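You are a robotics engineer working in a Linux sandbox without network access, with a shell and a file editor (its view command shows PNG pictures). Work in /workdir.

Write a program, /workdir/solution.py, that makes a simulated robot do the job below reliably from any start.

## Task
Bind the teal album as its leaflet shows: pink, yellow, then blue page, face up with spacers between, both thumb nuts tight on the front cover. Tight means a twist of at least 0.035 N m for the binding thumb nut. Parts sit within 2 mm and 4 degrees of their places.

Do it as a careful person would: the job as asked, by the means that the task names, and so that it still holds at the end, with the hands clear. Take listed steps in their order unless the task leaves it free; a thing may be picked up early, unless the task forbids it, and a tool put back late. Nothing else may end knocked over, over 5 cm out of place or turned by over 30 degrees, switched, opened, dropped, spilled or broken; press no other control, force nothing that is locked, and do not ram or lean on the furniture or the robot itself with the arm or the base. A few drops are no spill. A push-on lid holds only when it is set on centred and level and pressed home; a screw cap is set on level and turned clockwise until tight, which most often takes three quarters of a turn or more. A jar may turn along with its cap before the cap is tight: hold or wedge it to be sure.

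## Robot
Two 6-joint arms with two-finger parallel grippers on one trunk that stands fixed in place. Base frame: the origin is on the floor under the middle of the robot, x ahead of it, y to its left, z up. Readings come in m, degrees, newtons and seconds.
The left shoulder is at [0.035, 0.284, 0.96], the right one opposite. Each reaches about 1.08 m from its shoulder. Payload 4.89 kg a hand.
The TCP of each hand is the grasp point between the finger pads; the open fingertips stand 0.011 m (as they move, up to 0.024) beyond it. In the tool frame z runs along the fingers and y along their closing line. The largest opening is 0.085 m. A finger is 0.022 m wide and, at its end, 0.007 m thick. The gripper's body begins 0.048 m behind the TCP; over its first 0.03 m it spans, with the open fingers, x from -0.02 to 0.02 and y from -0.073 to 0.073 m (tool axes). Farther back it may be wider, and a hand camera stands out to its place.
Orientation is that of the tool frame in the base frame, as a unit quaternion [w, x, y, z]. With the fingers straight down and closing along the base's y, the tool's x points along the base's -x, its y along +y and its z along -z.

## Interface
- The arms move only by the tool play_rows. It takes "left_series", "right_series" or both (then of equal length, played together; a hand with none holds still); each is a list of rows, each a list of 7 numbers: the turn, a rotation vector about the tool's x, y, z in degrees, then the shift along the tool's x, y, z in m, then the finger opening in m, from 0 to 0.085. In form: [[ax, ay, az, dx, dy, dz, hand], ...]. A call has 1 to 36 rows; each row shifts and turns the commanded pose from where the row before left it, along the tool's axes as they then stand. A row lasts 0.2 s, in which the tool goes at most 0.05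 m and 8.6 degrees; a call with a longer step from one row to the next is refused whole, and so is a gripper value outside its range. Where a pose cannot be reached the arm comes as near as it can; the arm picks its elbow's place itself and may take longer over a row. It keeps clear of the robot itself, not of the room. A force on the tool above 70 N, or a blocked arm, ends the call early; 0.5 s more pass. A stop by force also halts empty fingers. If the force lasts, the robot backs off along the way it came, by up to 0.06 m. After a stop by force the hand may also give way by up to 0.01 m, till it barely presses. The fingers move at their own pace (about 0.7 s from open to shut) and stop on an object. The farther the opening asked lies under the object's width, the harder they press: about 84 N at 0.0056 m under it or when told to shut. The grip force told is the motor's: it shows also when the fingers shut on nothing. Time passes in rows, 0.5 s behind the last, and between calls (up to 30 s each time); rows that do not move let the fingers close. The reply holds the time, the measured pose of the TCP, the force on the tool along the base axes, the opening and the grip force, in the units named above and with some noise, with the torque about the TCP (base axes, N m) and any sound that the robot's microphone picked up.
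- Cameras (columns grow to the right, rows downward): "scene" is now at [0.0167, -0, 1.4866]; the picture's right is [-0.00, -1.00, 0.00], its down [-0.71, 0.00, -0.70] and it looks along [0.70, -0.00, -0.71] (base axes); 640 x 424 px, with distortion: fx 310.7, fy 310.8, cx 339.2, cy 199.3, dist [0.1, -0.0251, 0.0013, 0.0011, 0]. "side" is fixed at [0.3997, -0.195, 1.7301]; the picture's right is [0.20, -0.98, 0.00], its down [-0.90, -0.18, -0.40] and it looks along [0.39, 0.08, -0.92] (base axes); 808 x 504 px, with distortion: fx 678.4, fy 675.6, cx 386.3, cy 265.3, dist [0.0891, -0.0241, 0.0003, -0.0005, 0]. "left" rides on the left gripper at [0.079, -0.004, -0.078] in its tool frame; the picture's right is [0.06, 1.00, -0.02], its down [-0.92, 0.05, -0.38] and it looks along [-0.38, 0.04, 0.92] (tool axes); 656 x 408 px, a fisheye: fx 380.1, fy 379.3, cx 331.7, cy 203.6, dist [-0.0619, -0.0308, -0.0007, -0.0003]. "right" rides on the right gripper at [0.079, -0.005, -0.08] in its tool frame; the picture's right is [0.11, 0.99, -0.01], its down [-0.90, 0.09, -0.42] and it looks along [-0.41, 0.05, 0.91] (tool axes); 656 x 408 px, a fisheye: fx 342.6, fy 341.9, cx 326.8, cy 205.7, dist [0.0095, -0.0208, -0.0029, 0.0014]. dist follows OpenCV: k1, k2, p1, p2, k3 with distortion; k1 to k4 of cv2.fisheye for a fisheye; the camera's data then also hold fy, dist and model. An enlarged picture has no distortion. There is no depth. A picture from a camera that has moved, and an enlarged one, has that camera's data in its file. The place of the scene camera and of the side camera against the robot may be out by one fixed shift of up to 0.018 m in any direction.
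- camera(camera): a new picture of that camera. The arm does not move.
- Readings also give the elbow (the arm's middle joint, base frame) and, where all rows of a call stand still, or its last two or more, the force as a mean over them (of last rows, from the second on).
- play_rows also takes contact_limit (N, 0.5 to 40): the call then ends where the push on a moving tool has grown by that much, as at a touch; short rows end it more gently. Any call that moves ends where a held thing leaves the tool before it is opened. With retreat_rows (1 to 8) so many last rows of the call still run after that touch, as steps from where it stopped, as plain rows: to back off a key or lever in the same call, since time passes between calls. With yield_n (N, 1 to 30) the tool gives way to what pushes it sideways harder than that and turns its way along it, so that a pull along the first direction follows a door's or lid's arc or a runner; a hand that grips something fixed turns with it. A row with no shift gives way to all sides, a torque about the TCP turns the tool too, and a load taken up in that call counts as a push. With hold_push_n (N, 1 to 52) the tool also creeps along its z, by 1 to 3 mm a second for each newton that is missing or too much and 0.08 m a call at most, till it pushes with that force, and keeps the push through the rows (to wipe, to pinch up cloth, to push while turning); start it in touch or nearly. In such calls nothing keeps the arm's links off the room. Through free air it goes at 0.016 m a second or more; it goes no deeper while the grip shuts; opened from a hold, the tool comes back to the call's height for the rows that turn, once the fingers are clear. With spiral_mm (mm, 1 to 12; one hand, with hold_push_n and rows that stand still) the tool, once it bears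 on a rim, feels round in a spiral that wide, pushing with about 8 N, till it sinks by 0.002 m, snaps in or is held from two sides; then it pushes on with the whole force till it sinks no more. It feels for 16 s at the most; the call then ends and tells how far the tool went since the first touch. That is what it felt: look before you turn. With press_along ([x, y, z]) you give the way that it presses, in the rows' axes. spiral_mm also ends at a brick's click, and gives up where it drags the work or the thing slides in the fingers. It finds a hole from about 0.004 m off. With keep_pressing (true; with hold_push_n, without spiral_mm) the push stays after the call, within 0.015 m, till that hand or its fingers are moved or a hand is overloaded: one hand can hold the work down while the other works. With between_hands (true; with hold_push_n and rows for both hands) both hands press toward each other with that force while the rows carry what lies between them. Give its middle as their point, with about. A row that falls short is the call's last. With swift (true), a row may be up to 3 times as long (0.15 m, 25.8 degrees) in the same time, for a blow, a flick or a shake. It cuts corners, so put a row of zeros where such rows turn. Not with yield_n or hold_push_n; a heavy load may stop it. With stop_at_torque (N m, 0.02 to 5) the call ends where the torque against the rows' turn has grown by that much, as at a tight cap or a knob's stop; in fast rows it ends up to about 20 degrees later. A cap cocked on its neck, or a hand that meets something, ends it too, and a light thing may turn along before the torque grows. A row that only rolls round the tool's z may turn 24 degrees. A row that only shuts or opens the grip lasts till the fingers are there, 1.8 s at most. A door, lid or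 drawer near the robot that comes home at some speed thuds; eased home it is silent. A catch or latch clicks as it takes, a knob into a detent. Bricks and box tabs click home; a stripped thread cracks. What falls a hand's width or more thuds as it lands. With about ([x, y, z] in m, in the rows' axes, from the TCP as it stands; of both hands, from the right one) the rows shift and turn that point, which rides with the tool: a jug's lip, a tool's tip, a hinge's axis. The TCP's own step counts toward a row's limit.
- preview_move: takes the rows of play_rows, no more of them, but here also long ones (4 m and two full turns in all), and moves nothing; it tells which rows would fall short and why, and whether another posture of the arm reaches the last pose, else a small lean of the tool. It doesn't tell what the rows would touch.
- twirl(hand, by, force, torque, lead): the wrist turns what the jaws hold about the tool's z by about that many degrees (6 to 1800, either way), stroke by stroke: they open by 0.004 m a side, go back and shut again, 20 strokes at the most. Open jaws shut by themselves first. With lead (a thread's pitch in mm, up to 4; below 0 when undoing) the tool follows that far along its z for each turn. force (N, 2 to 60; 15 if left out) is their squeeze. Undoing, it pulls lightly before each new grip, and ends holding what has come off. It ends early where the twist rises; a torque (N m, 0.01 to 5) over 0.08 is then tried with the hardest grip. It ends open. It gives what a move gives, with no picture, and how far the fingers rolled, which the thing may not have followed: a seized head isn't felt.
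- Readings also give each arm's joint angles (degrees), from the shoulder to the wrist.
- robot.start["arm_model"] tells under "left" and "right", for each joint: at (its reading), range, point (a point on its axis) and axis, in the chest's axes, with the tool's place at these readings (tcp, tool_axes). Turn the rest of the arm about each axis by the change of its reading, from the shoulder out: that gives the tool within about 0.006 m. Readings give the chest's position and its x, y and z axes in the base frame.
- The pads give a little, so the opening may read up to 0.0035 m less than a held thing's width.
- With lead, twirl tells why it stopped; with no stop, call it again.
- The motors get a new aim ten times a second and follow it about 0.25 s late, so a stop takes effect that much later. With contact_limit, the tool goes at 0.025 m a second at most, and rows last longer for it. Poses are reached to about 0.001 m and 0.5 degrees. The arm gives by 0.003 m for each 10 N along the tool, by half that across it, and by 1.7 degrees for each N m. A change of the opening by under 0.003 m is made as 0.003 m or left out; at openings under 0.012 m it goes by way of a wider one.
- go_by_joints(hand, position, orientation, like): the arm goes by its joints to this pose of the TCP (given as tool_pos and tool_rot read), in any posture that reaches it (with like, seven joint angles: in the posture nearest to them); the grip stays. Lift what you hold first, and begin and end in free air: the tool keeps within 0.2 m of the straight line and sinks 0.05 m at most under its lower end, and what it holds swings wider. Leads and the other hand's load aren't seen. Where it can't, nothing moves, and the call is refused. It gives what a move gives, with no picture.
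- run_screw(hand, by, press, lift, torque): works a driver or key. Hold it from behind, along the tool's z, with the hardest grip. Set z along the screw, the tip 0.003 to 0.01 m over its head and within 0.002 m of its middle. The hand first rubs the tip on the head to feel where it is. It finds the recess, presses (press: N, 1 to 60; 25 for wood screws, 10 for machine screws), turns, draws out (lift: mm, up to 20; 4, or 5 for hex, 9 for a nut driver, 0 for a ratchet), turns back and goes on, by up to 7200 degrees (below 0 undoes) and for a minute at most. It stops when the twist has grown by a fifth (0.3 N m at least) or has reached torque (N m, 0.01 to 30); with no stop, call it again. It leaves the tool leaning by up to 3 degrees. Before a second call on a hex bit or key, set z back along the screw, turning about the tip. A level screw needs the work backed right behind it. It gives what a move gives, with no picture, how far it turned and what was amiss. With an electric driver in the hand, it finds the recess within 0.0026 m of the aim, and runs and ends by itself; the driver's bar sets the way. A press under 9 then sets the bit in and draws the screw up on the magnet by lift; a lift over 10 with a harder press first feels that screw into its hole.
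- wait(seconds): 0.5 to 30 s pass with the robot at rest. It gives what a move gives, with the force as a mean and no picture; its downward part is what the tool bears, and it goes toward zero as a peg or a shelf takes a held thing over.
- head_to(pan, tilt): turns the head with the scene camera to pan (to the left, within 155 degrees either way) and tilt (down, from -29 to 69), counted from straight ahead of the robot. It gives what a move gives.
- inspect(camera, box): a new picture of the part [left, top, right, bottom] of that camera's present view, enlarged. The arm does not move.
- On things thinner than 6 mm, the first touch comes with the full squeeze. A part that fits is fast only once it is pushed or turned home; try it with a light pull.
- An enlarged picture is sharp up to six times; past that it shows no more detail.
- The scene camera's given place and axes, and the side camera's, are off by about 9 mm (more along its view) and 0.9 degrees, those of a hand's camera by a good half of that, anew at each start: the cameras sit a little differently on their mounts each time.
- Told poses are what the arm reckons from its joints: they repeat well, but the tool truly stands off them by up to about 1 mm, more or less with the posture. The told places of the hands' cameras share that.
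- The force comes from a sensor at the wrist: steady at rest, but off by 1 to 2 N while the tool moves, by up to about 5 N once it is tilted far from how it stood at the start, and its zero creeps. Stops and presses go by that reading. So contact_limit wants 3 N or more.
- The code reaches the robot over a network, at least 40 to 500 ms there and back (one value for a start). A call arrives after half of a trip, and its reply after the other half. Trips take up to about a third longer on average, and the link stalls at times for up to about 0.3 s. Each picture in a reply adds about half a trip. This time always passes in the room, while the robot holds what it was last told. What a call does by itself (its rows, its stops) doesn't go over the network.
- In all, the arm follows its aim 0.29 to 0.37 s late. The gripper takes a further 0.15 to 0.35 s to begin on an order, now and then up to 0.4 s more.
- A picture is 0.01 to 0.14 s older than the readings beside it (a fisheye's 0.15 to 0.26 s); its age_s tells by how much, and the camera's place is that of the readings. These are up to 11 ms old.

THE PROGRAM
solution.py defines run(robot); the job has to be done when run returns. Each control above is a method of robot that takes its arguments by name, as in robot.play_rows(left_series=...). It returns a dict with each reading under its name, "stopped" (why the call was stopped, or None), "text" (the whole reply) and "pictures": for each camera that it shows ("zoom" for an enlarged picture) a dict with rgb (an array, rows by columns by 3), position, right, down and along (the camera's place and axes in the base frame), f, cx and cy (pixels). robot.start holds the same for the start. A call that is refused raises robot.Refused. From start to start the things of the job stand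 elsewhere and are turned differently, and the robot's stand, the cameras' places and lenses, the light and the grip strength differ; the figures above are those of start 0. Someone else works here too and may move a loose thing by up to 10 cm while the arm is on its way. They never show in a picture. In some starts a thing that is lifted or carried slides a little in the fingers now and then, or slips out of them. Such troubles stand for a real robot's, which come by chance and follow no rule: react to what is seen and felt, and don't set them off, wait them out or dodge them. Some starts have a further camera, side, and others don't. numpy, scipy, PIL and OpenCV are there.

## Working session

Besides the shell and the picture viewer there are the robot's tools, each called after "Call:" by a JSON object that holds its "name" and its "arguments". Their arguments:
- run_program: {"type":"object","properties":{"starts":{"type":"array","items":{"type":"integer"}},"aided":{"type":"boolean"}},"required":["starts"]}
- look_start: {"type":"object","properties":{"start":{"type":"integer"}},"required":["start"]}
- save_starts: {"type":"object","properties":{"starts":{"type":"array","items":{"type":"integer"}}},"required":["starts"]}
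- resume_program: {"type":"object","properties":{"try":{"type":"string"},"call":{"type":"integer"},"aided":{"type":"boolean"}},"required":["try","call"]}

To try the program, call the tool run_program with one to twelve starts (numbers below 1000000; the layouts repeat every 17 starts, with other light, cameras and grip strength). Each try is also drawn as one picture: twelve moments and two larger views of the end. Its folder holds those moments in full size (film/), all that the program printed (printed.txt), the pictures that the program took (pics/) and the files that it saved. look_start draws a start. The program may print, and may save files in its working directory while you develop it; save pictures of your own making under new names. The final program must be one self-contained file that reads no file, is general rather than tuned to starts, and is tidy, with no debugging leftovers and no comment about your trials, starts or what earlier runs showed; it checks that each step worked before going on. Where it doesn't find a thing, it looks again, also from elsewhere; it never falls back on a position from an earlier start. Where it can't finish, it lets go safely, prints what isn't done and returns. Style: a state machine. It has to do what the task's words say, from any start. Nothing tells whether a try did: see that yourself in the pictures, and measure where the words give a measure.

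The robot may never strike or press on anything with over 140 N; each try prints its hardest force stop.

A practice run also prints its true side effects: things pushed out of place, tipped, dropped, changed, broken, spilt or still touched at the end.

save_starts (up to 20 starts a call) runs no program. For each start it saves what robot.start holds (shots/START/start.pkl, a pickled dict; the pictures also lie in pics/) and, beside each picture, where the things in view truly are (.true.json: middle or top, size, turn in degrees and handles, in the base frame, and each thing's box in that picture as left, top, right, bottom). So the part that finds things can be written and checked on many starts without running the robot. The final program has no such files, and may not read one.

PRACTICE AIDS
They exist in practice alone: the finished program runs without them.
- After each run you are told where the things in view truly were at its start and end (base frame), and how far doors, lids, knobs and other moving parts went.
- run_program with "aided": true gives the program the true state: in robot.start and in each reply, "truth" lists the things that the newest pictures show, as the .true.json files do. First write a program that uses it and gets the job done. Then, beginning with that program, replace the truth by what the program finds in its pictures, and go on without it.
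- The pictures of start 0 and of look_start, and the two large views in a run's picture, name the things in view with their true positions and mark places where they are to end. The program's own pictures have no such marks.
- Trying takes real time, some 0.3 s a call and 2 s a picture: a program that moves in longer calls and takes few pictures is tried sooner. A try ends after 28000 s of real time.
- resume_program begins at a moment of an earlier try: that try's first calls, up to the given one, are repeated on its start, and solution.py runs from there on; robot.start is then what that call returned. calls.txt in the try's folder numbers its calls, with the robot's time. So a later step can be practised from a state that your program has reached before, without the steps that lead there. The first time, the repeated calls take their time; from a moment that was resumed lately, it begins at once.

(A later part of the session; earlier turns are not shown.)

```bash
cd /workdir && ls && wc -l src/* && cat src/80_job.py
```

```text
dev
pics
runs
shots
solution.py
src
start0
   26 src/00_head.py
   88 src/10_geometry.py
   94 src/20_view.py
  115 src/25_fit.py
   79 src/28_kit.py
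  280 src/30_detect.py
  134 src/35_calib.py
  216 src/50_arm.py
  198 src/60_bench.py
  411 src/80_job.py
 1641 total


# ---------------------------------------------------------------- the job

class State(Enum):
    ORIENT = auto()
    CALIBRATE = auto()
    SURVEY = auto()
    CHOOSE = auto()
    SEARCH = auto()
    GRASP = auto()
    ALIGN = auto()
    SET_DOWN = auto()
    THREAD = auto()
    SCREW = auto()
    VERIFY = auto()
    RECOVER = auto()
    FINISH = auto()
    GIVE_UP = auto()
    END = auto()


class Setback(Exception):
    """A step did not go as it should."""


class Job:
    """The state machine. Each state is a method that returns the next state."""

    # Distance, turn from the arm's own side, slant, side slant and place in the picture (up, right).
    CALIBRATION_VIEWS = ((0.32, 0, 18, 0, 5, 0), (0.3, -15, 15, 15, 10, 28), (0.2, -65, 20, 0, 8, 0),
                         (0.21, -20, 38, 0, 4, 0), (0.2, 0, 20, 18, 8, -10), (0.2, 10, 20, -18, 8, 10),
                         (0.3, 15, 15, -15, 10, -28), (0.2, 65, 18, 0, 8, 0), (0.3, 100, 12, 0, 16, 0))
    MAX_SETBACKS = 4

    def __init__(self, robot):
        self.robot = robot
        self.arms = [Arm(robot, side) for side in ("right", "left")]
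        self.arm = None
        self.facing, self.head_tilt = robot.start["head pan, tilt"]
        self.park_height = max(arm.pose.p[2] for arm in self.arms) + 0.1
        self.overview = self.cover = self.bench = None
        self.part = self.close_view = self.hold = self.held_width = self.seat = None
        self.setbacks, self.failed_grasps = 0, []

    def run(self):
        state = State.ORIENT
        while state is not State.END:
            state = self.step(state)

    def step(self, state):
        try:
            return getattr(self, state.name.lower())()
        except (Setback, self.robot.Refused) as trouble:
            print(f"{state.name}, {self.wanted}: {trouble}")
            self.setbacks += 1
            if state is State.GIVE_UP:
                return State.END
            return State.RECOVER if self.setbacks <= self.MAX_SETBACKS else State.GIVE_UP

    @property
    def remaining(self):
        return STEPS[len(self.bench.fitted):] if self.bench else STEPS

    @property
    def wanted(self):
        return (self.remaining or STEPS[-1:])[0]

    @property
    def shape(self):
        return self.bench.kit[self.wanted]

    @property
    def ready_arms(self):
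        return [arm for arm in self.arms if arm.calibrated]

    # -- moving and looking

    @staticmethod
    def expect_free(stopped):
        if stopped:
            raise Setback(f"the arm stopped ({stopped})")

    def park(self, arm):
        place = Pose(None, arm.base + 0.36 * level(self.facing + 45 * np.sign(arm.base[1])))
        self.arm = arm
        self.travel(arm.with_roll(place.at_height(self.park_height).p, -UP, 0), rest=0)
        self.arm = None

    def use(self, arm):
        """Only one arm is over the table at a time."""
        if self.arm not in (None, arm):
            self.park(self.arm)
        self.arm = arm

    def cleared(self, pose):
        """The pose, moved so that the hand and its load pass over the posts and before the leaflet."""
        arm, bench = self.arm, self.bench
        if self.cover is None:
            return arm.drawn_in(pose.at_height(self.park_height))
        centres, radii = arm.body(pose)
        points = pose(fingertips(max(arm.width, arm.opening), fingertip_reach(min(arm.width, arm.opening))))
        if self.hold:
            points = np.vstack([points, (pose @ self.hold)(self.shape.corners)])
        centres, radii = np.vstack([centres, points]), np.append(radii, np.zeros(len(points)))
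        shift = UP * max(0, self.cover.p[2] + 0.062 - (centres[:, 2] - radii).min())
        if bench:
            shift += bench.leaflet_normal * max(0, 0.003 - bench.leaflet_room(centres + shift, radii))
        return arm.drawn_in(pose.shifted(shift))

    def travel(self, target, rest=4):
        way = [self.cleared(pose) for pose in [self.arm.aim] + self.arm.path(self.arm.aim, target, 0.036)]
        self.expect_free(self.arm.move(*way, target, step=0.045, rest=rest))

    def look_at(self, target, distance, margin, arms=None, aside=0):
        """Take the nearest hand that can see a place there, and return its picture."""
        arms = sorted(arms or self.ready_arms, key=lambda a: norm(a.base - target) - 0.1 * (a is self.arm))
        for slant, arm in itertools.product((14, 24, 34, 44, 54), arms):
            pose = arm.viewpoint(target, distance, bearing(arm.base - target) + aside, slant, raised=35 * distance)
            if self.bench.admits(arm, pose):
                self.use(arm)
                if not self.hold:
                    arm.opening = MAX_OPENING
                self.travel(self.cleared(pose))
                return arm.look(target, margin)
        return None

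    def back_off(self, distance, direction=UP):
        """Draw the hand straight out of where it is."""
        self.expect_free(self.arm.move(self.arm.drawn_in(self.arm.aim.shifted(direction * distance)), step=0.012))

    def let_go(self):
        self.arm.set_opening(max(self.arm.width, self.held_width) + 0.009)
        self.hold = None

    def rise_over_posts(self):
        arm = self.arm
        lowest = arm.aim(fingertips(arm.width, fingertip_reach(arm.width)))[:, 2].min()
        self.back_off(max(0.0, self.cover.p[2] + 0.062 - lowest))

    # -- getting to know the work place

    def orient(self):
        """Find the mat and the cover in its middle with the scene camera."""
        for swerve in (0, -35, 35, -70, 70):
            self.facing = self.robot.start["head pan, tilt"][0] + swerve
            for arm in self.arms if abs(self.facing) < 50 else ():
                self.park(arm)
            self.robot.head_to(pan=self.facing, tilt=self.head_tilt)
            view = View(self.robot.camera(camera="scene")["pictures"]["scene"])
            outlines = find_mat(view)
            if outlines:
                self.overview = (view, *outlines)
                self.cover = at_cover_size(view, *enclosing_rectangle(view.on_level(outlines[1], 0)))
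                return State.CALIBRATE
        print("The mat with the album's parts is not in sight.")
        return State.GIVE_UP

    def sight_cover(self, arm):
        sightings = []
        for distance, aside, *angles in self.CALIBRATION_VIEWS:
            pose = arm.viewpoint(self.cover.p, distance, bearing(arm.base - self.cover.p) + aside, *angles)
            pose = arm.drawn_in(pose) if not sightings or norm(arm.drawn_in(pose).p - pose.p) < 0.03 else None
            if pose:
                self.travel(self.cleared(pose))
                view = arm.look(self.cover(box_corners((-0.065, -0.05, 0), (0.065, 0.05, 0.02))),
                                0.015 if sightings else 0.12)
                seen = cover_dots(view, self.cover)
                if not sightings and seen:
                    self.cover = at_cover_size(view, *seen[:2])
                    view = arm.look(self.cover.p, 0.1)
                    seen = cover_dots(view, self.cover)
                if seen:
                    sightings.append((view, *seen))
                elif not sightings:
                    break
        if len(sightings) < 6:
            raise Setback("the cover was not seen from enough sides")
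        return sightings

    def calibrate(self):
        """Find how each hand camera sits, and with that the album's place and size."""
        arms = sorted(self.arms, key=lambda a: norm(a.base - self.cover.p))
        for arm in reversed(arms):
            if arm.calibrated or (arm is not arms[0] and norm((arm.base - self.cover.p)[:2]) > 0.92):
                continue
            self.use(arm)
            sightings = self.sight_cover(arm)
            error, height, disagreement = solve_camera_error(sightings)
            if disagreement > 0.001:
                raise Setback("the pictures of the cover disagree")
            arm.camera_error, arm.calibrated = error, True
            arm.colour_cast = np.median([colour_cast(*sighting[:3]) for sighting in sightings], 0)
            self.cover = self.cover.at_height(height)
            views = [view.recalibrated(arm) for view, *_ in sightings]
            self.bench = measure_bench(views, self.cover, *self.overview) or self.bench
        if self.bench is None:
            arms[0].forget_calibration()
            raise Setback("no posts were seen on the cover")
        return State.SURVEY

    def note(self, found):
        """Add newly seen parts to those that are known, leaving out what is on the posts."""
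        bench = self.bench
        loose = [part for part in found if not bench.is_fitted(part)]
        bench.parts = distinct(loose + bench.parts)

    def survey(self):
        """Look over the whole mat and its surroundings."""
        bench, views = self.bench, []
        bench.parts = []
        spots = [bench.mat((x * bench.mat_size[0], 0, 0)) for x in (-0.42, 0, 0.42)]
        for spot in sorted(spots, key=lambda p: norm(p - (self.arm or self.arms[0]).base)):
            view = self.look_at(spot, 0.38, 0.25)
            if view:
                views.append(view.without_thin_lines())
                self.note(find_parts(view, bench.kit, self.remaining, spot, 0.25))
        bench.mat, bench.mat_size = fit_rectangle(views, bench.mat, bench.mat_size, (0.018, 0.008, 0.003), 0.6)
        return State.CHOOSE

    def search(self):
        """Look for the wanted part from nearer by, beginning where it was last seen."""
        bench = self.bench
        last = self.part.middle if self.part else bench.album.p
        spots = [bench.mat((x * bench.mat_size[0], y, 0)) for x in (-0.56, -0.28, 0, 0.28, 0.56) for y in (-0.1, 0.08)]
        spots = [np.append(last[:2], bench.mat.p[2])] + sorted(spots, key=lambda p: norm(p - last))
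        for spot in spots:
            view = self.look_at(spot, 0.3, 0.19, aside=(0, 35, -35)[self.setbacks % 3])
            if view:
                self.note(find_parts(view, bench.kit, self.remaining, spot, 0.19))
            if any(part.kind == self.wanted and part.score > 0.7 for part in bench.parts):
                return State.CHOOSE
        raise Setback("it is nowhere to be seen")

    # -- picking a part up

    def choose(self):
        """Take a close look at the handiest part of the wanted kind."""
        bench = self.bench
        if not self.remaining:
            return State.FINISH
        parts = [part for part in bench.parts if part.kind == self.wanted and part.score > 0.6]
        if not parts:
            return State.SEARCH
        plans = [plan_grasp(bench, self.ready_arms, part, self.failed_grasps) for part in parts]
        best = int(np.argmin([cost + 50 * (part.score < 0.7) for part, (cost, _) in zip(parts, plans)]))
        self.part, grasp = parts[best], plans[best][1]
        bench.parts.remove(self.part)
        margin = norm(self.shape.high - self.shape.low) / 2 + 0.025
        view = self.look_at(self.part.middle, 0.21, margin, grasp and [grasp.arm])
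        seen = [refit([view], self.part, (4, 4, 0.004, 0.004))] if view else []
        if view and seen[0].score < 0.9:
            seen += find_parts(view, bench.kit, [self.wanted], self.part.middle - UP * self.shape.thickness, margin)
        seen = [part for part in distinct(seen) if part.score > 0.68 and not bench.is_fitted(part)]
        if not seen:
            raise Setback("it is not where it was seen")
        self.part, self.close_view = min(seen, key=lambda part: norm(part.middle - self.part.middle)), view
        return State.GRASP

    def grasp(self):
        """Bring the open fingers over the part, look once more, go down and close."""
        bench, shape = self.bench, self.shape
        part = self.part.settled()
        _, grasp = plan_grasp(bench, [self.arm], part, self.failed_grasps)
        self.note([part])
        if grasp is None:
            raise Setback("there is no way to grasp it")
        arm = self.arm
        arm.opening = grasp.opening
        self.travel((part.pose @ grasp.hold.inverse()).shifted(part.pose.R[:, 2] * APPROACH))
        view = arm.look(part.pose(shape.corners), 0.008)
        seen = refit([self.close_view, view], part, (0.1, 0.1, 0.003, 0.003) if shape.kind == NUT else (4, 3, 0.003, 0.003))
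        if seen.score < 0.55:
            raise Setback("it is no longer between the fingers")
        self.part = seen.settled()
        self.failed_grasps.append(grasp.name)
        target, normal = self.part.pose @ grasp.hold.inverse(), self.part.pose.R[:, 2]
        self.expect_free(arm.settle(target.shifted(normal * 0.013), 0.0004 if shape.kind == NUT else 0.001))
        if arm.feel(-normal, [((arm.pose.p - target.p) @ normal, 0.0012)]):
            if (arm.pose.p - target.p) @ normal > shape.handle_height - 0.003:
                raise Setback("a finger landed on something")
            self.back_off(0.001, normal)
        arm.set_opening(0)
        if not -0.004 < arm.width - grasp.width < 0.002:
            arm.set_opening(grasp.opening)
            raise Setback("the fingers did not close on it")
        bench.parts = [other for other in bench.parts if other.kind != shape.kind or norm(other.middle - part.middle) > 0.012]
        self.hold = arm.pose.inverse() @ self.part.pose @ Pose(turn(UP, grasp.twist))
        self.held_width = arm.width
        self.back_off(APPROACH)
        return State.ALIGN if plan_seat(bench, arm, shape, self.hold) else State.SET_DOWN

    def set_down(self):
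        """Lay the part on a free place on the mat, to take it anew from there."""
        arm, bench, shape = self.arm, self.bench, self.shape
        for place in bench.free_places(shape):
            pose = place @ self.hold.inverse()
            if bench.admits(arm, pose) and plan_grasp(bench, self.ready_arms, Part(shape, place))[0] < 5:
                break
        else:
            raise Setback("there is no free place to set it down")
        self.travel(pose.shifted(UP * 0.02), rest=1)
        if arm.feel(-UP, [(0.012, 0.002), (0.012, 0.001)]):
            self.back_off(0.001)
        self.let_go()
        self.back_off(APPROACH)
        self.note([Part(shape, place)])
        self.setbacks += 1
        return State.CHOOSE

    # -- putting it on the posts

    def align(self):
        """See the held part and the posts in one picture."""
        arm, bench, shape = self.arm, self.bench, self.shape
        for side in (-1, 1, -1):
            seat = plan_seat(bench, arm, shape, self.hold)
            if seat is None:
                return State.SET_DOWN
            self.travel(self.cleared(sighting_pose(bench, shape, hover_pose(bench, shape, seat, self.hold), side)))
            tips = seat.at_height(bench.tip_height)(shape.holes)
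            held = Part(shape, arm.pose @ self.hold)
            views = [arm.look(held.pose(shape.corners), 0.008)] if shape.knob else []
            views.append(arm.look(np.vstack([tips, held.pose(1.6 * shape.holes)]), 0.016))
            held = refit(views, held, (1, 0.1, 0.002, 0.0005) if shape.kind == NUT else (4, 4, 0.004, 0.003))
            if held.score < 0.55:
                raise Setback("it does not sit in the fingers as it did")
            self.hold = views[-1].tool.inverse() @ held.pose
            if shape.kind == NUT:
                found = find_tip(views[-1], bench.kit, tips[0], 0.008)
                album = bench.album.shifted(found[0][1] - tips[0]) if found else None
            else:
                album = find_posts(views[-1], bench.kit, bench.album, 0.009)
            if album:
                self.seat = album @ bench.album.inverse() @ seat
                bench.album = album
                return State.SCREW if shape.kind == NUT else State.THREAD
        raise Setback("the posts are not where they were")

    def thread(self):
        """Lower the part over both tips, work it past the shoulders below the threads, and seat it."""
        arm, bench, shape = self.arm, self.bench, self.shape
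        hover = hover_pose(bench, shape, self.seat, self.hold)
        self.expect_free(arm.move(hover.shifted(UP * 0.004), hover, step=0.015, rest=1))
        if arm.feel(-UP, [(HOVER + 0.005, 0.0008)]):
            raise Setback("it did not go over the tips")
        on_shoulders = self.seat.at_height(bench.tip_height - bench.kit.thread_length + shape.thickness)
        pose = arm.pose @ self.hold
        for radius in (0.0012, 0.0018, 0.0012):
            if shape.kind==FRONT and 0: break
            self.expect_free(arm.move(on_shoulders.shifted(UP * 0.0007) @ self.hold.inverse(), step=0.002)
                             or arm.rub(on_shoulders.p, radius, 0.0035))
            view = arm.look(on_shoulders(1.7 * shape.holes), 0.012)
            pose = fit_edges([view], shape.outline, view.tool @ self.hold, (3, 1, 0.001, 0.003))
            print('rub',shape.kind,arm.force,round((pose.p-on_shoulders.p)[2]*1e3,1),round(((view.tool@self.hold).p-on_shoulders.p)[2]*1e3,1),round(pose.tilt,1))
            self.hold = view.tool.inverse() @ pose
            if pose(shape.holes)[:, 2].max() < on_shoulders.p[2] - 0.0013:
                break
        else:
            raise Setback("it is caught on the posts")
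        arm.feel(-UP, [(pose.p[2] - self.seat.p[2] - 0.003, 0.003), (0.0045, 0.0008)], limit=5)
        gap = (arm.pose @ self.hold).p[2] - self.seat.p[2]
        if gap > 0.003:
            raise Setback(f"it stuck {1000 * gap:.0f} mm above its seat")
        self.back_off(arm.pose.p[2] - arm.aim.p[2] + 0.0012)
        self.let_go()
        self.rise_over_posts()
        return State.VERIFY

    def screw(self):
        return State.END

    def verify(self):
        """See that the part lies on the stack."""
        bench, shape = self.bench, self.shape
        for aside in (0, 45, -45):
            view = self.look_at(bench.seat(shape.kind)((0.04, 0, 0)), 0.22, 0.09, [self.arm], aside)
            bench.album = (view and find_posts(view, bench.kit, bench.album, 0.012)) or bench.album
            if view and lies_at(view, Part(shape, bench.seat(shape.kind))):
                bench.fitted.append(shape.kind)
                self.part, self.setbacks, self.failed_grasps = None, 0, []
                return State.CHOOSE
        raise Setback("it is not seen on its seat")

    # -- trouble and ending

    def recover(self):
        if self.bench is None:
            return State.ORIENT
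        arm = self.arm
        if arm is None:
            return State.CHOOSE
        arm.play([], rest=3)
        if self.hold and arm.width < 0.5 * self.held_width:
            self.part = Part(self.shape, arm.pose @ self.hold)
            self.hold = None
        self.rise_over_posts()
        return State.ALIGN if self.hold else State.CHOOSE

    def finish(self):
        self.use(None)
        print("The album is bound and both thumb nuts are tight.")
        return State.END

    def give_up(self):
        print("Not done:", ", ".join(self.remaining))
        return State.END


def run(robot):
    Job(robot).run()
```

```bash
cd /workdir && cat src/00_head.py src/10_geometry.py src/28_kit.py src/50_arm.py
```

```text
import colorsys
import copy
import itertools
from collections import namedtuple
from enum import Enum, auto

import cv2
import numpy as np
from scipy import ndimage
from scipy.optimize import least_squares
from scipy.spatial import ConvexHull, cKDTree
from scipy.spatial.transform import Rotation

UP = np.array([0.0, 0.0, 1.0])
MAX_OPENING = 0.085
MAX_ROWS = 36

BACK, FRONT, SPACER, NUT = "back cover", "front cover", "spacer", "thumb nut"
PINK, YELLOW, BLUE = "pink page", "yellow page", "blue page"
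STEPS = (SPACER, PINK, SPACER, YELLOW, SPACER, BLUE, SPACER, FRONT, NUT, NUT)
COVER_AREA = 0.012
MAT_THICKNESS = 0.006
MAT_TINT = np.array([0.96, 0.97, 1.07])
LEAFLET_LEAN = 24
APPROACH = 0.028
HOVER = 0.004


# ---------------------------------------------------------------- geometry

def unit(v):
    v = np.asarray(v, float)
    return v / np.linalg.norm(v, axis=-1, keepdims=True)


def norm(v):
    return np.linalg.norm(v, axis=-1)


def bearing(v):
    return np.degrees(np.arctan2(v[1], v[0]))


def level(degrees):
    """The horizontal unit vector with this bearing."""
    return np.array([np.cos(np.radians(degrees)), np.sin(np.radians(degrees)), 0.0])


def angle_between(a, b):
    return np.degrees(np.arccos(np.clip(unit(a) @ unit(b), -1, 1)))


def turn(axis, degrees):
    return Rotation.from_rotvec(unit(axis) * degrees, degrees=True).as_matrix()


def swing(a, b):
    """The smallest rotation that takes direction a to direction b."""
    axis = np.cross(a, b)
    return np.eye(3) if norm(axis) < 1e-9 else turn(axis, angle_between(a, b))


def pointing_down(heading):
    """Tool axes with the fingers down and the hand camera toward this bearing."""
    x = level(heading)
    return np.column_stack([x, np.cross(x, UP), -UP])


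def box_corners(low, high):
    return np.array(list(itertools.product(*zip(low, high))), float)


class Pose:
    """A rigid transform: R holds the axes as columns, p is the origin."""

    def __init__(self, R=None, p=(0, 0, 0)):
        self.R = np.eye(3) if R is None else np.array(R, float)
        self.p = np.array(p, float)

    @staticmethod
    def from_vector(v):
        return Pose(Rotation.from_rotvec(v[:3]).as_matrix(), v[3:6])

    def __matmul__(self, other):
        return Pose(self.R @ other.R, self(other.p))

    def __call__(self, points):
        return np.asarray(points, float) @ self.R.T + self.p

    def inverse(self):
        return Pose(self.R.T, -self.R.T @ self.p)

    def shifted(self, by):
        return Pose(self.R, self.p + by)

    def at_height(self, z):
        return Pose(self.R, [self.p[0], self.p[1], z])

    def levelled(self):
        return Pose(swing(self.R[:, 2], UP) @ self.R, self.p)

    def angle_to(self, other):
        return np.degrees(Rotation.from_matrix(self.R.T @ other.R).magnitude())

    @property
    def tilt(self):
        return angle_between(self.R[:, 2], UP)

    @property
    def yaw(self):
        return bearing(self.R[:, 0])


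HALF_TURN = Pose(turn(UP, 180))


# ---------------------------------------------------------------- the kit

class Shape:
    """One kind of part. Its frame lies on its top face, midway between its holes, with z up,
    y through both holes and x away from the album's spine. `grips` lists the bearings in that
    frame along which the jaws can close on its handle, with the handle's width there."""

    def __init__(self, kind, thickness, low, high, outline, holes, hole_radius, handle, grips, knob=None):
        self.kind, self.thickness = kind, thickness
        self.low, self.high = np.array(low), np.array(high)
        self.outline, self.knob = outline, knob
        self.holes, self.hole_radius = np.array(holes, float), hole_radius
        self.rims = [Edges.circle(hole, hole_radius, hole=True) for hole in self.holes]
        self.edges = sum(self.rims, outline)
        self.handle, self.grips = np.array(handle, float), grips
        self.handle_height = self.handle[2] or thickness
        self.middle = np.append((self.low + self.high) / 2, 0)
        self.corners = box_corners((*low, -thickness), (*high, 0))


class Kit:
    """The proportions of the album's parts, at the size that the cover is measured to have."""

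    def __init__(self, cover_length):
        mm = self.mm = cover_length / 132
        self.pitch, self.post_height, self.thread_length, self.tip_radius = np.array([56, 50, 9, 1.52]) * mm
        holes = np.array([(0, -28, 0), (0, 28, 0)]) * mm
        self.tips = holes + self.post_height * UP
        knob = np.array([58, 0, 8]) * mm

        def sheet(kind, length, width, thickness, knob_edges, grips):
            low, high = np.array([-10, -width / 2]) * mm, np.array([length - 10, width / 2]) * mm
            return Shape(kind, thickness * mm, low, high, Edges.rectangle(low[0], high[0], width * mm), holes,
                         3 * mm, knob, [(a, w * mm) for a, w in grips], knob_edges)

        def block(length, width):
            return Edges.rectangle(knob[0] - length / 2 * mm, knob[0] + length / 2 * mm, width * mm, knob[2])

        hexagon = Edges.polygon(knob + 15.8 * mm * np.array([level(a) for a in range(0, 360, 60)]))
        any_way = range(0, 180, 10)
        shapes = [
            sheet(PINK, 127, 94, 2, Edges.circle(knob, 13.8 * mm), [(a, 27.6) for a in any_way]),
            sheet(YELLOW, 127, 94, 2, hexagon, [(a, 27.4) for a in (30, 90, 150)]),
            sheet(BLUE, 127, 94, 2, block(24, 24), [(0, 24), (90, 24)]),
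            sheet(FRONT, 132, 100, 3, block(52, 26), [(0, 52), (90, 26)]),
            sheet(BACK, 132, 100, 3, None, []),
            Shape(SPACER, 8 * mm, (-9 * mm, -47 * mm), (9 * mm, 47 * mm),
                  Edges.rectangle(-9 * mm, 9 * mm, 94 * mm, spacing=0.0015), holes, 3 * mm, (0, 0, 0), [(0, 18 * mm)]),
            Shape(NUT, 11 * mm, (-8 * mm, -8 * mm), (8 * mm, 8 * mm), Edges.circle(np.zeros(3), 7.9 * mm, 47),
                  [(0, 0, 0)], 2.6 * mm, (0, 0, 0), [(a, 16 * mm) for a in any_way]),
        ]
        self.shapes = {shape.kind: shape for shape in shapes}

    def __getitem__(self, kind):
        return self.shapes[kind]


class Part:
    """A part as last seen."""

    def __init__(self, shape, pose, score=1.0):
        self.shape, self.pose, self.score = shape, pose, score

    @property
    def kind(self):
        return self.shape.kind

    @property
    def middle(self):
        return self.pose(self.shape.middle)

    def settled(self):
        """The part, taken to lie level if it nearly does."""
        if self.pose.tilt > 2.5:
            return self
        pose = self.pose.levelled()
        return Part(self.shape, pose.shifted(self.middle - pose(self.shape.middle)), self.score)


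# ---------------------------------------------------------------- arms

def fingertip_reach(width):
    """How far the fingertips stand beyond the TCP at this opening."""
    return float(np.interp(width, [0, 0.017, 0.03, 0.045, 0.06, 0.085],
                           [0.0238, 0.0238, 0.0231, 0.0213, 0.0186, 0.0107]))


def fingertips(opening, reach):
    """Points all over the ends of both fingers, in the tool frame."""
    return np.array([(x, side * (opening / 2 + y), reach) for x in np.linspace(-0.011, 0.011, 7)
                     for y in (0, 0.0035, 0.007) for side in (1, -1)])


def finger_hulls(width):
    """Convex point sets in the tool frame that enclose the fingers and their links."""
    tip, inner = fingertip_reach(width), width / 2
    pad = box_corners((-0.012, inner - 0.001, tip - 0.04), (0.012, inner + 0.009, tip + 0.001))
    back = np.vstack([box_corners((-0.009, inner, tip - 0.04), (0.009, inner + 0.015, tip - 0.017)),
                      box_corners((-0.015, inner, tip - 0.06), (0.015, inner + 0.024, tip - 0.036))])
    links = np.vstack([box_corners((-0.021, inner + 0.001, tip - 0.06), (0.021, inner + 0.034, tip - 0.037)),
                       box_corners((-0.021, 0.003, -0.085), (0.021, 0.07, -0.07))])
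    return [hull * (1, side, 1) for hull in (pad, back, links) for side in (1, -1)]


class Arm:
    """One arm with its gripper and hand camera."""

    def __init__(self, robot, side):
        self.robot, self.side = robot, side
        self._read(robot.start)
        self.aim = self.pose
        self.opening = min(self.width, MAX_OPENING)
        self.lens = View(robot.start["pictures"].get(side) or robot.camera(camera=side)["pictures"][side])
        self._mounts = [self.pose.inverse() @ self.lens.told]
        self.camera_told = self._mounts[0]
        self.forget_calibration()
        self._measure_links(robot.start["arm_model"][side], robot.start["chest position"])

    def forget_calibration(self):
        self.camera_error, self.colour_cast, self.calibrated = Pose(), np.ones(3), False

    def _measure_links(self, model, chest):
        pan, shoulder, _, elbow, wrist, bend, _ = np.array(model["point"]) + chest
        across, along = unit(model["axis"][1]), np.array(model["tool_axes"][2])
        tcp = np.array(model["tcp"]) + chest
        self.base = pan
        self.hand_length = (tcp - bend) @ along
        centre = tcp - self.hand_length * along
        self.side_offset = (centre - pan) @ across
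        self.wrist_length = norm(centre - bend)
        self.upper_arm = norm(np.cross(elbow - shoulder, across))
        self.forearm = norm(np.cross(wrist - elbow, across))
        self.roll_limit = model["range"][6][1] - 3

    def _read(self, reply):
        w, x, y, z = reply[self.side + "_tool_rot"]
        self.pose = Pose(Rotation.from_quat([x, y, z, w]).as_matrix(), reply[self.side + "_tool_pos"])
        self.width = reply[self.side + "_gripper_width"]
        self.force = np.array(reply[self.side + "_ft_force"])
        self.torque = np.array(reply[self.side + "_wrist_torque"])
        self.reply = reply

    @property
    def camera(self):
        """The hand camera in the tool frame."""
        return self.camera_told @ self.camera_error

    # -- reach

    def _wrist(self, p, along):
        """The wrist's centre, the axis of its bend and the forearm's end for a tool at p."""
        centre = p - self.hand_length * along
        out = centre - self.base
        lean = np.degrees(np.arcsin(np.clip(self.side_offset / norm(out[:2]), -1, 1)))
        across = level(bearing(out) - lean + 90)
        bend = unit(np.cross(along, across))
        return centre, bend, centre - self.wrist_length * bend - self.side_offset * across

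    def roll(self, pose):
        """The last joint's angle at this pose, counted about the tool's z."""
        _, bend, _ = self._wrist(pose.p, pose.R[:, 2])
        return -bearing(pose.R.T @ -bend)

    def with_roll(self, p, along, roll):
        _, bend, _ = self._wrist(p, along)
        return Pose(np.column_stack([-bend, np.cross(along, -bend), along]) @ turn(UP, roll), p)

    def reaches(self, pose):
        _, _, end = self._wrist(pose.p, pose.R[:, 2])
        out = end - self.base
        return (norm(out[:2]) > 0.17 and 0.22 < norm(out) < self.upper_arm + self.forearm - 0.006
                and abs(self.roll(pose)) < self.roll_limit)

    def drawn_in(self, pose):
        """The pose, moved toward the shoulder if it lies beyond the arm's length."""
        _, _, end = self._wrist(pose.p, pose.R[:, 2])
        excess = norm(end - self.base) - (self.upper_arm + self.forearm - 0.006)
        return pose.shifted(-level(bearing(end - self.base)) * max(0, 1.15 * excess))

    def body(self, pose):
        """Spheres (centres, radii) round the hand, its camera and the wrist."""
        centre, bend, end = self._wrist(pose.p, pose.R[:, 2])
        hand = pose([self.camera_told.p + (0.004, 0, -0.012), (0, 0.04, -0.05), (0, -0.04, -0.05), (0, 0, -0.12)])
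        wrist = [centre, centre - self.wrist_length * bend, end]
        return np.vstack([hand, wrist]), np.array([0.032, 0.025, 0.025, 0.045, 0.065, 0.065, 0.07])

    # -- motion

    def play(self, poses, rest=0, **options):
        """Run through these poses, a row each. Returns why the arm stopped early, or None."""
        poses = list(poses)
        poses += [poses[-1] if poses else self.aim] * rest
        for first in range(0, len(poses), MAX_ROWS):
            rows, last = [], self.aim
            for pose in poses[first:first + MAX_ROWS]:
                step = last.inverse() @ pose
                rows.append([*Rotation.from_matrix(step.R).as_rotvec(degrees=True).tolist(),
                             *step.p.tolist(), float(self.opening)])
                last = pose
            self._read(self.robot.play_rows(**{self.side + "_series": rows}, **options))
            stopped = self.reply["stopped"]
            if stopped or norm(self.pose.p - last.p) > 0.005:
                self._resume_from(self.aim, last)
                return stopped or "fell short"
            self.aim = last
        return None

    def _resume_from(self, start, end):
        """After an early stop the commanded pose lies on the way, as far along as the tool got."""
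        way = end.p - start.p
        on_way = start.p + way * ((self.pose.p - start.p) @ way) / max(way @ way, 1e-12)
        straight = start.angle_to(end) < 0.3 and norm(on_way - self.pose.p) < 0.002
        self.aim = Pose(end.R, on_way) if straight else self.pose

    def path(self, start, end, step=0.04):
        """Poses on a straight line, rolling the way round that the last joint allows."""
        a, b = start.R[:, 2], end.R[:, 2]
        roll_a, roll_b = self.roll(start), self.roll(end)
        count = int(max(norm(end.p - start.p) / step, start.angle_to(end) / 8)) + 1
        while True:
            poses = [self.with_roll(start.p + t * (end.p - start.p), unit(a + t * (b - a)),
                                    roll_a + t * (roll_b - roll_a)) for t in np.linspace(0, 1, count + 1)]
            if all(p.angle_to(q) < 8.4 for p, q in zip(poses, poses[1:])):
                return poses[1:]
            count += 1

    def move(self, *targets, step=0.04, rest=0, **options):
        poses, last = [], self.aim
        for target in targets:
            if norm(target.p - last.p) > 1e-5 or last.angle_to(target) > 1e-3:
                poses += self.path(last, target, step)
                last = target
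        return self.play(poses, rest, **options)

    def feel(self, direction, stretches, limit=4):
        """Go straight by (length, length of a row) stretches until a touch."""
        steps = np.concatenate([np.full(int(length / row) + 1, length / (int(length / row) + 1))
                                for length, row in stretches if length > 0])
        return self.play([self.aim.shifted(direction * s) for s in np.cumsum(steps)], contact_limit=limit)

    def rub(self, pivot, radius, depth):
        """Sink by `depth` while stroking to and fro through the middle, each time in a new direction."""
        start, poses = self.aim, []
        for k in range(1, 33):
            sway = np.sin(np.pi * k / 2)
            R = turn(UP, 0.6 * sway * (k // 4 % 3 - 1))
            poses.append(Pose(R @ start.R, pivot + R @ (start.p - pivot)).shifted(
                radius * sway * level(68 * (k // 4)) - UP * depth * k / 32))
        return self.play(poses, rest=3)

    def settle(self, target, tolerance=0.0003):
        """Move to a pose and correct for what the joints fall short of it."""
        stopped = self.move(target, step=0.015, rest=2)
        for _ in range(3):
            miss = (target.p - self.pose.p) * (1, 1, 0)
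            if stopped or norm(miss) < tolerance:
                break
            stopped = self.move(self.aim.shifted(0.8 * miss), rest=1)
        return stopped

    def set_opening(self, opening):
        self.opening = float(np.clip(opening, 0, MAX_OPENING))
        self.play([], rest=4)

    # -- looking

    def snap(self, box):
        picture = self.robot.inspect(camera=self.side, box=[int(v) for v in box])["pictures"]["zoom"]
        if not self.calibrated:
            self._mounts.append(self.pose.inverse() @ View(picture).told)
            self.camera_told = Pose(Rotation.from_matrix([m.R for m in self._mounts]).mean().as_matrix(),
                                    np.median([m.p for m in self._mounts], 0))
        return View(picture, self)

    def look(self, points, margin=0.0):
        """An enlarged picture that takes in these points, with a margin in metres round them."""
        local = (self.pose @ self.camera).inverse()(np.reshape(points, (-1, 3)))
        depth = np.maximum(local[:, 2:], 0.02)
        flat = np.clip(np.vstack([(local[:, :2] + s * margin) / depth for s in (-1, 1)]), -1.1, 1.1)
        low, high = flat.min(0), flat.max(0)
        middle, half = (low + high) / 2, (high - low).max() / 2
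        # The enlargement is always square, so a flat box through its middle asks for all of it.
        ends = self.lens.pixels(np.array([[middle[0] - half, middle[1], 1], [middle[0] + half, middle[1], 1]]))
        left, right = np.clip(ends[:, 0], [0, 24], self.lens.size[0] - np.array([24, 0]))
        row = np.clip(ends[:, 1].mean(), 12, self.lens.size[1] - 12)
        return self.snap([left, row - 12, max(right + 1, left + 24), row + 12])

    def viewpoint(self, target, distance, heading, slant=15, side_slant=0, raised=5, aside=0):
        """The tool pose at which the camera sees the target from this bearing, slant and distance,
        `raised` degrees above the middle of its picture and `aside` degrees to the right."""
        sight = self.camera.R @ turn((1, 0, 0), raised) @ turn((0, 1, 0), aside) @ UP
        R = pointing_down(heading) @ turn((1, 0, 0), side_slant) @ turn((0, 1, 0), -slant) @ swing(sight, UP)
        return Pose(R, target - R @ (self.camera.p + distance * sight))
```

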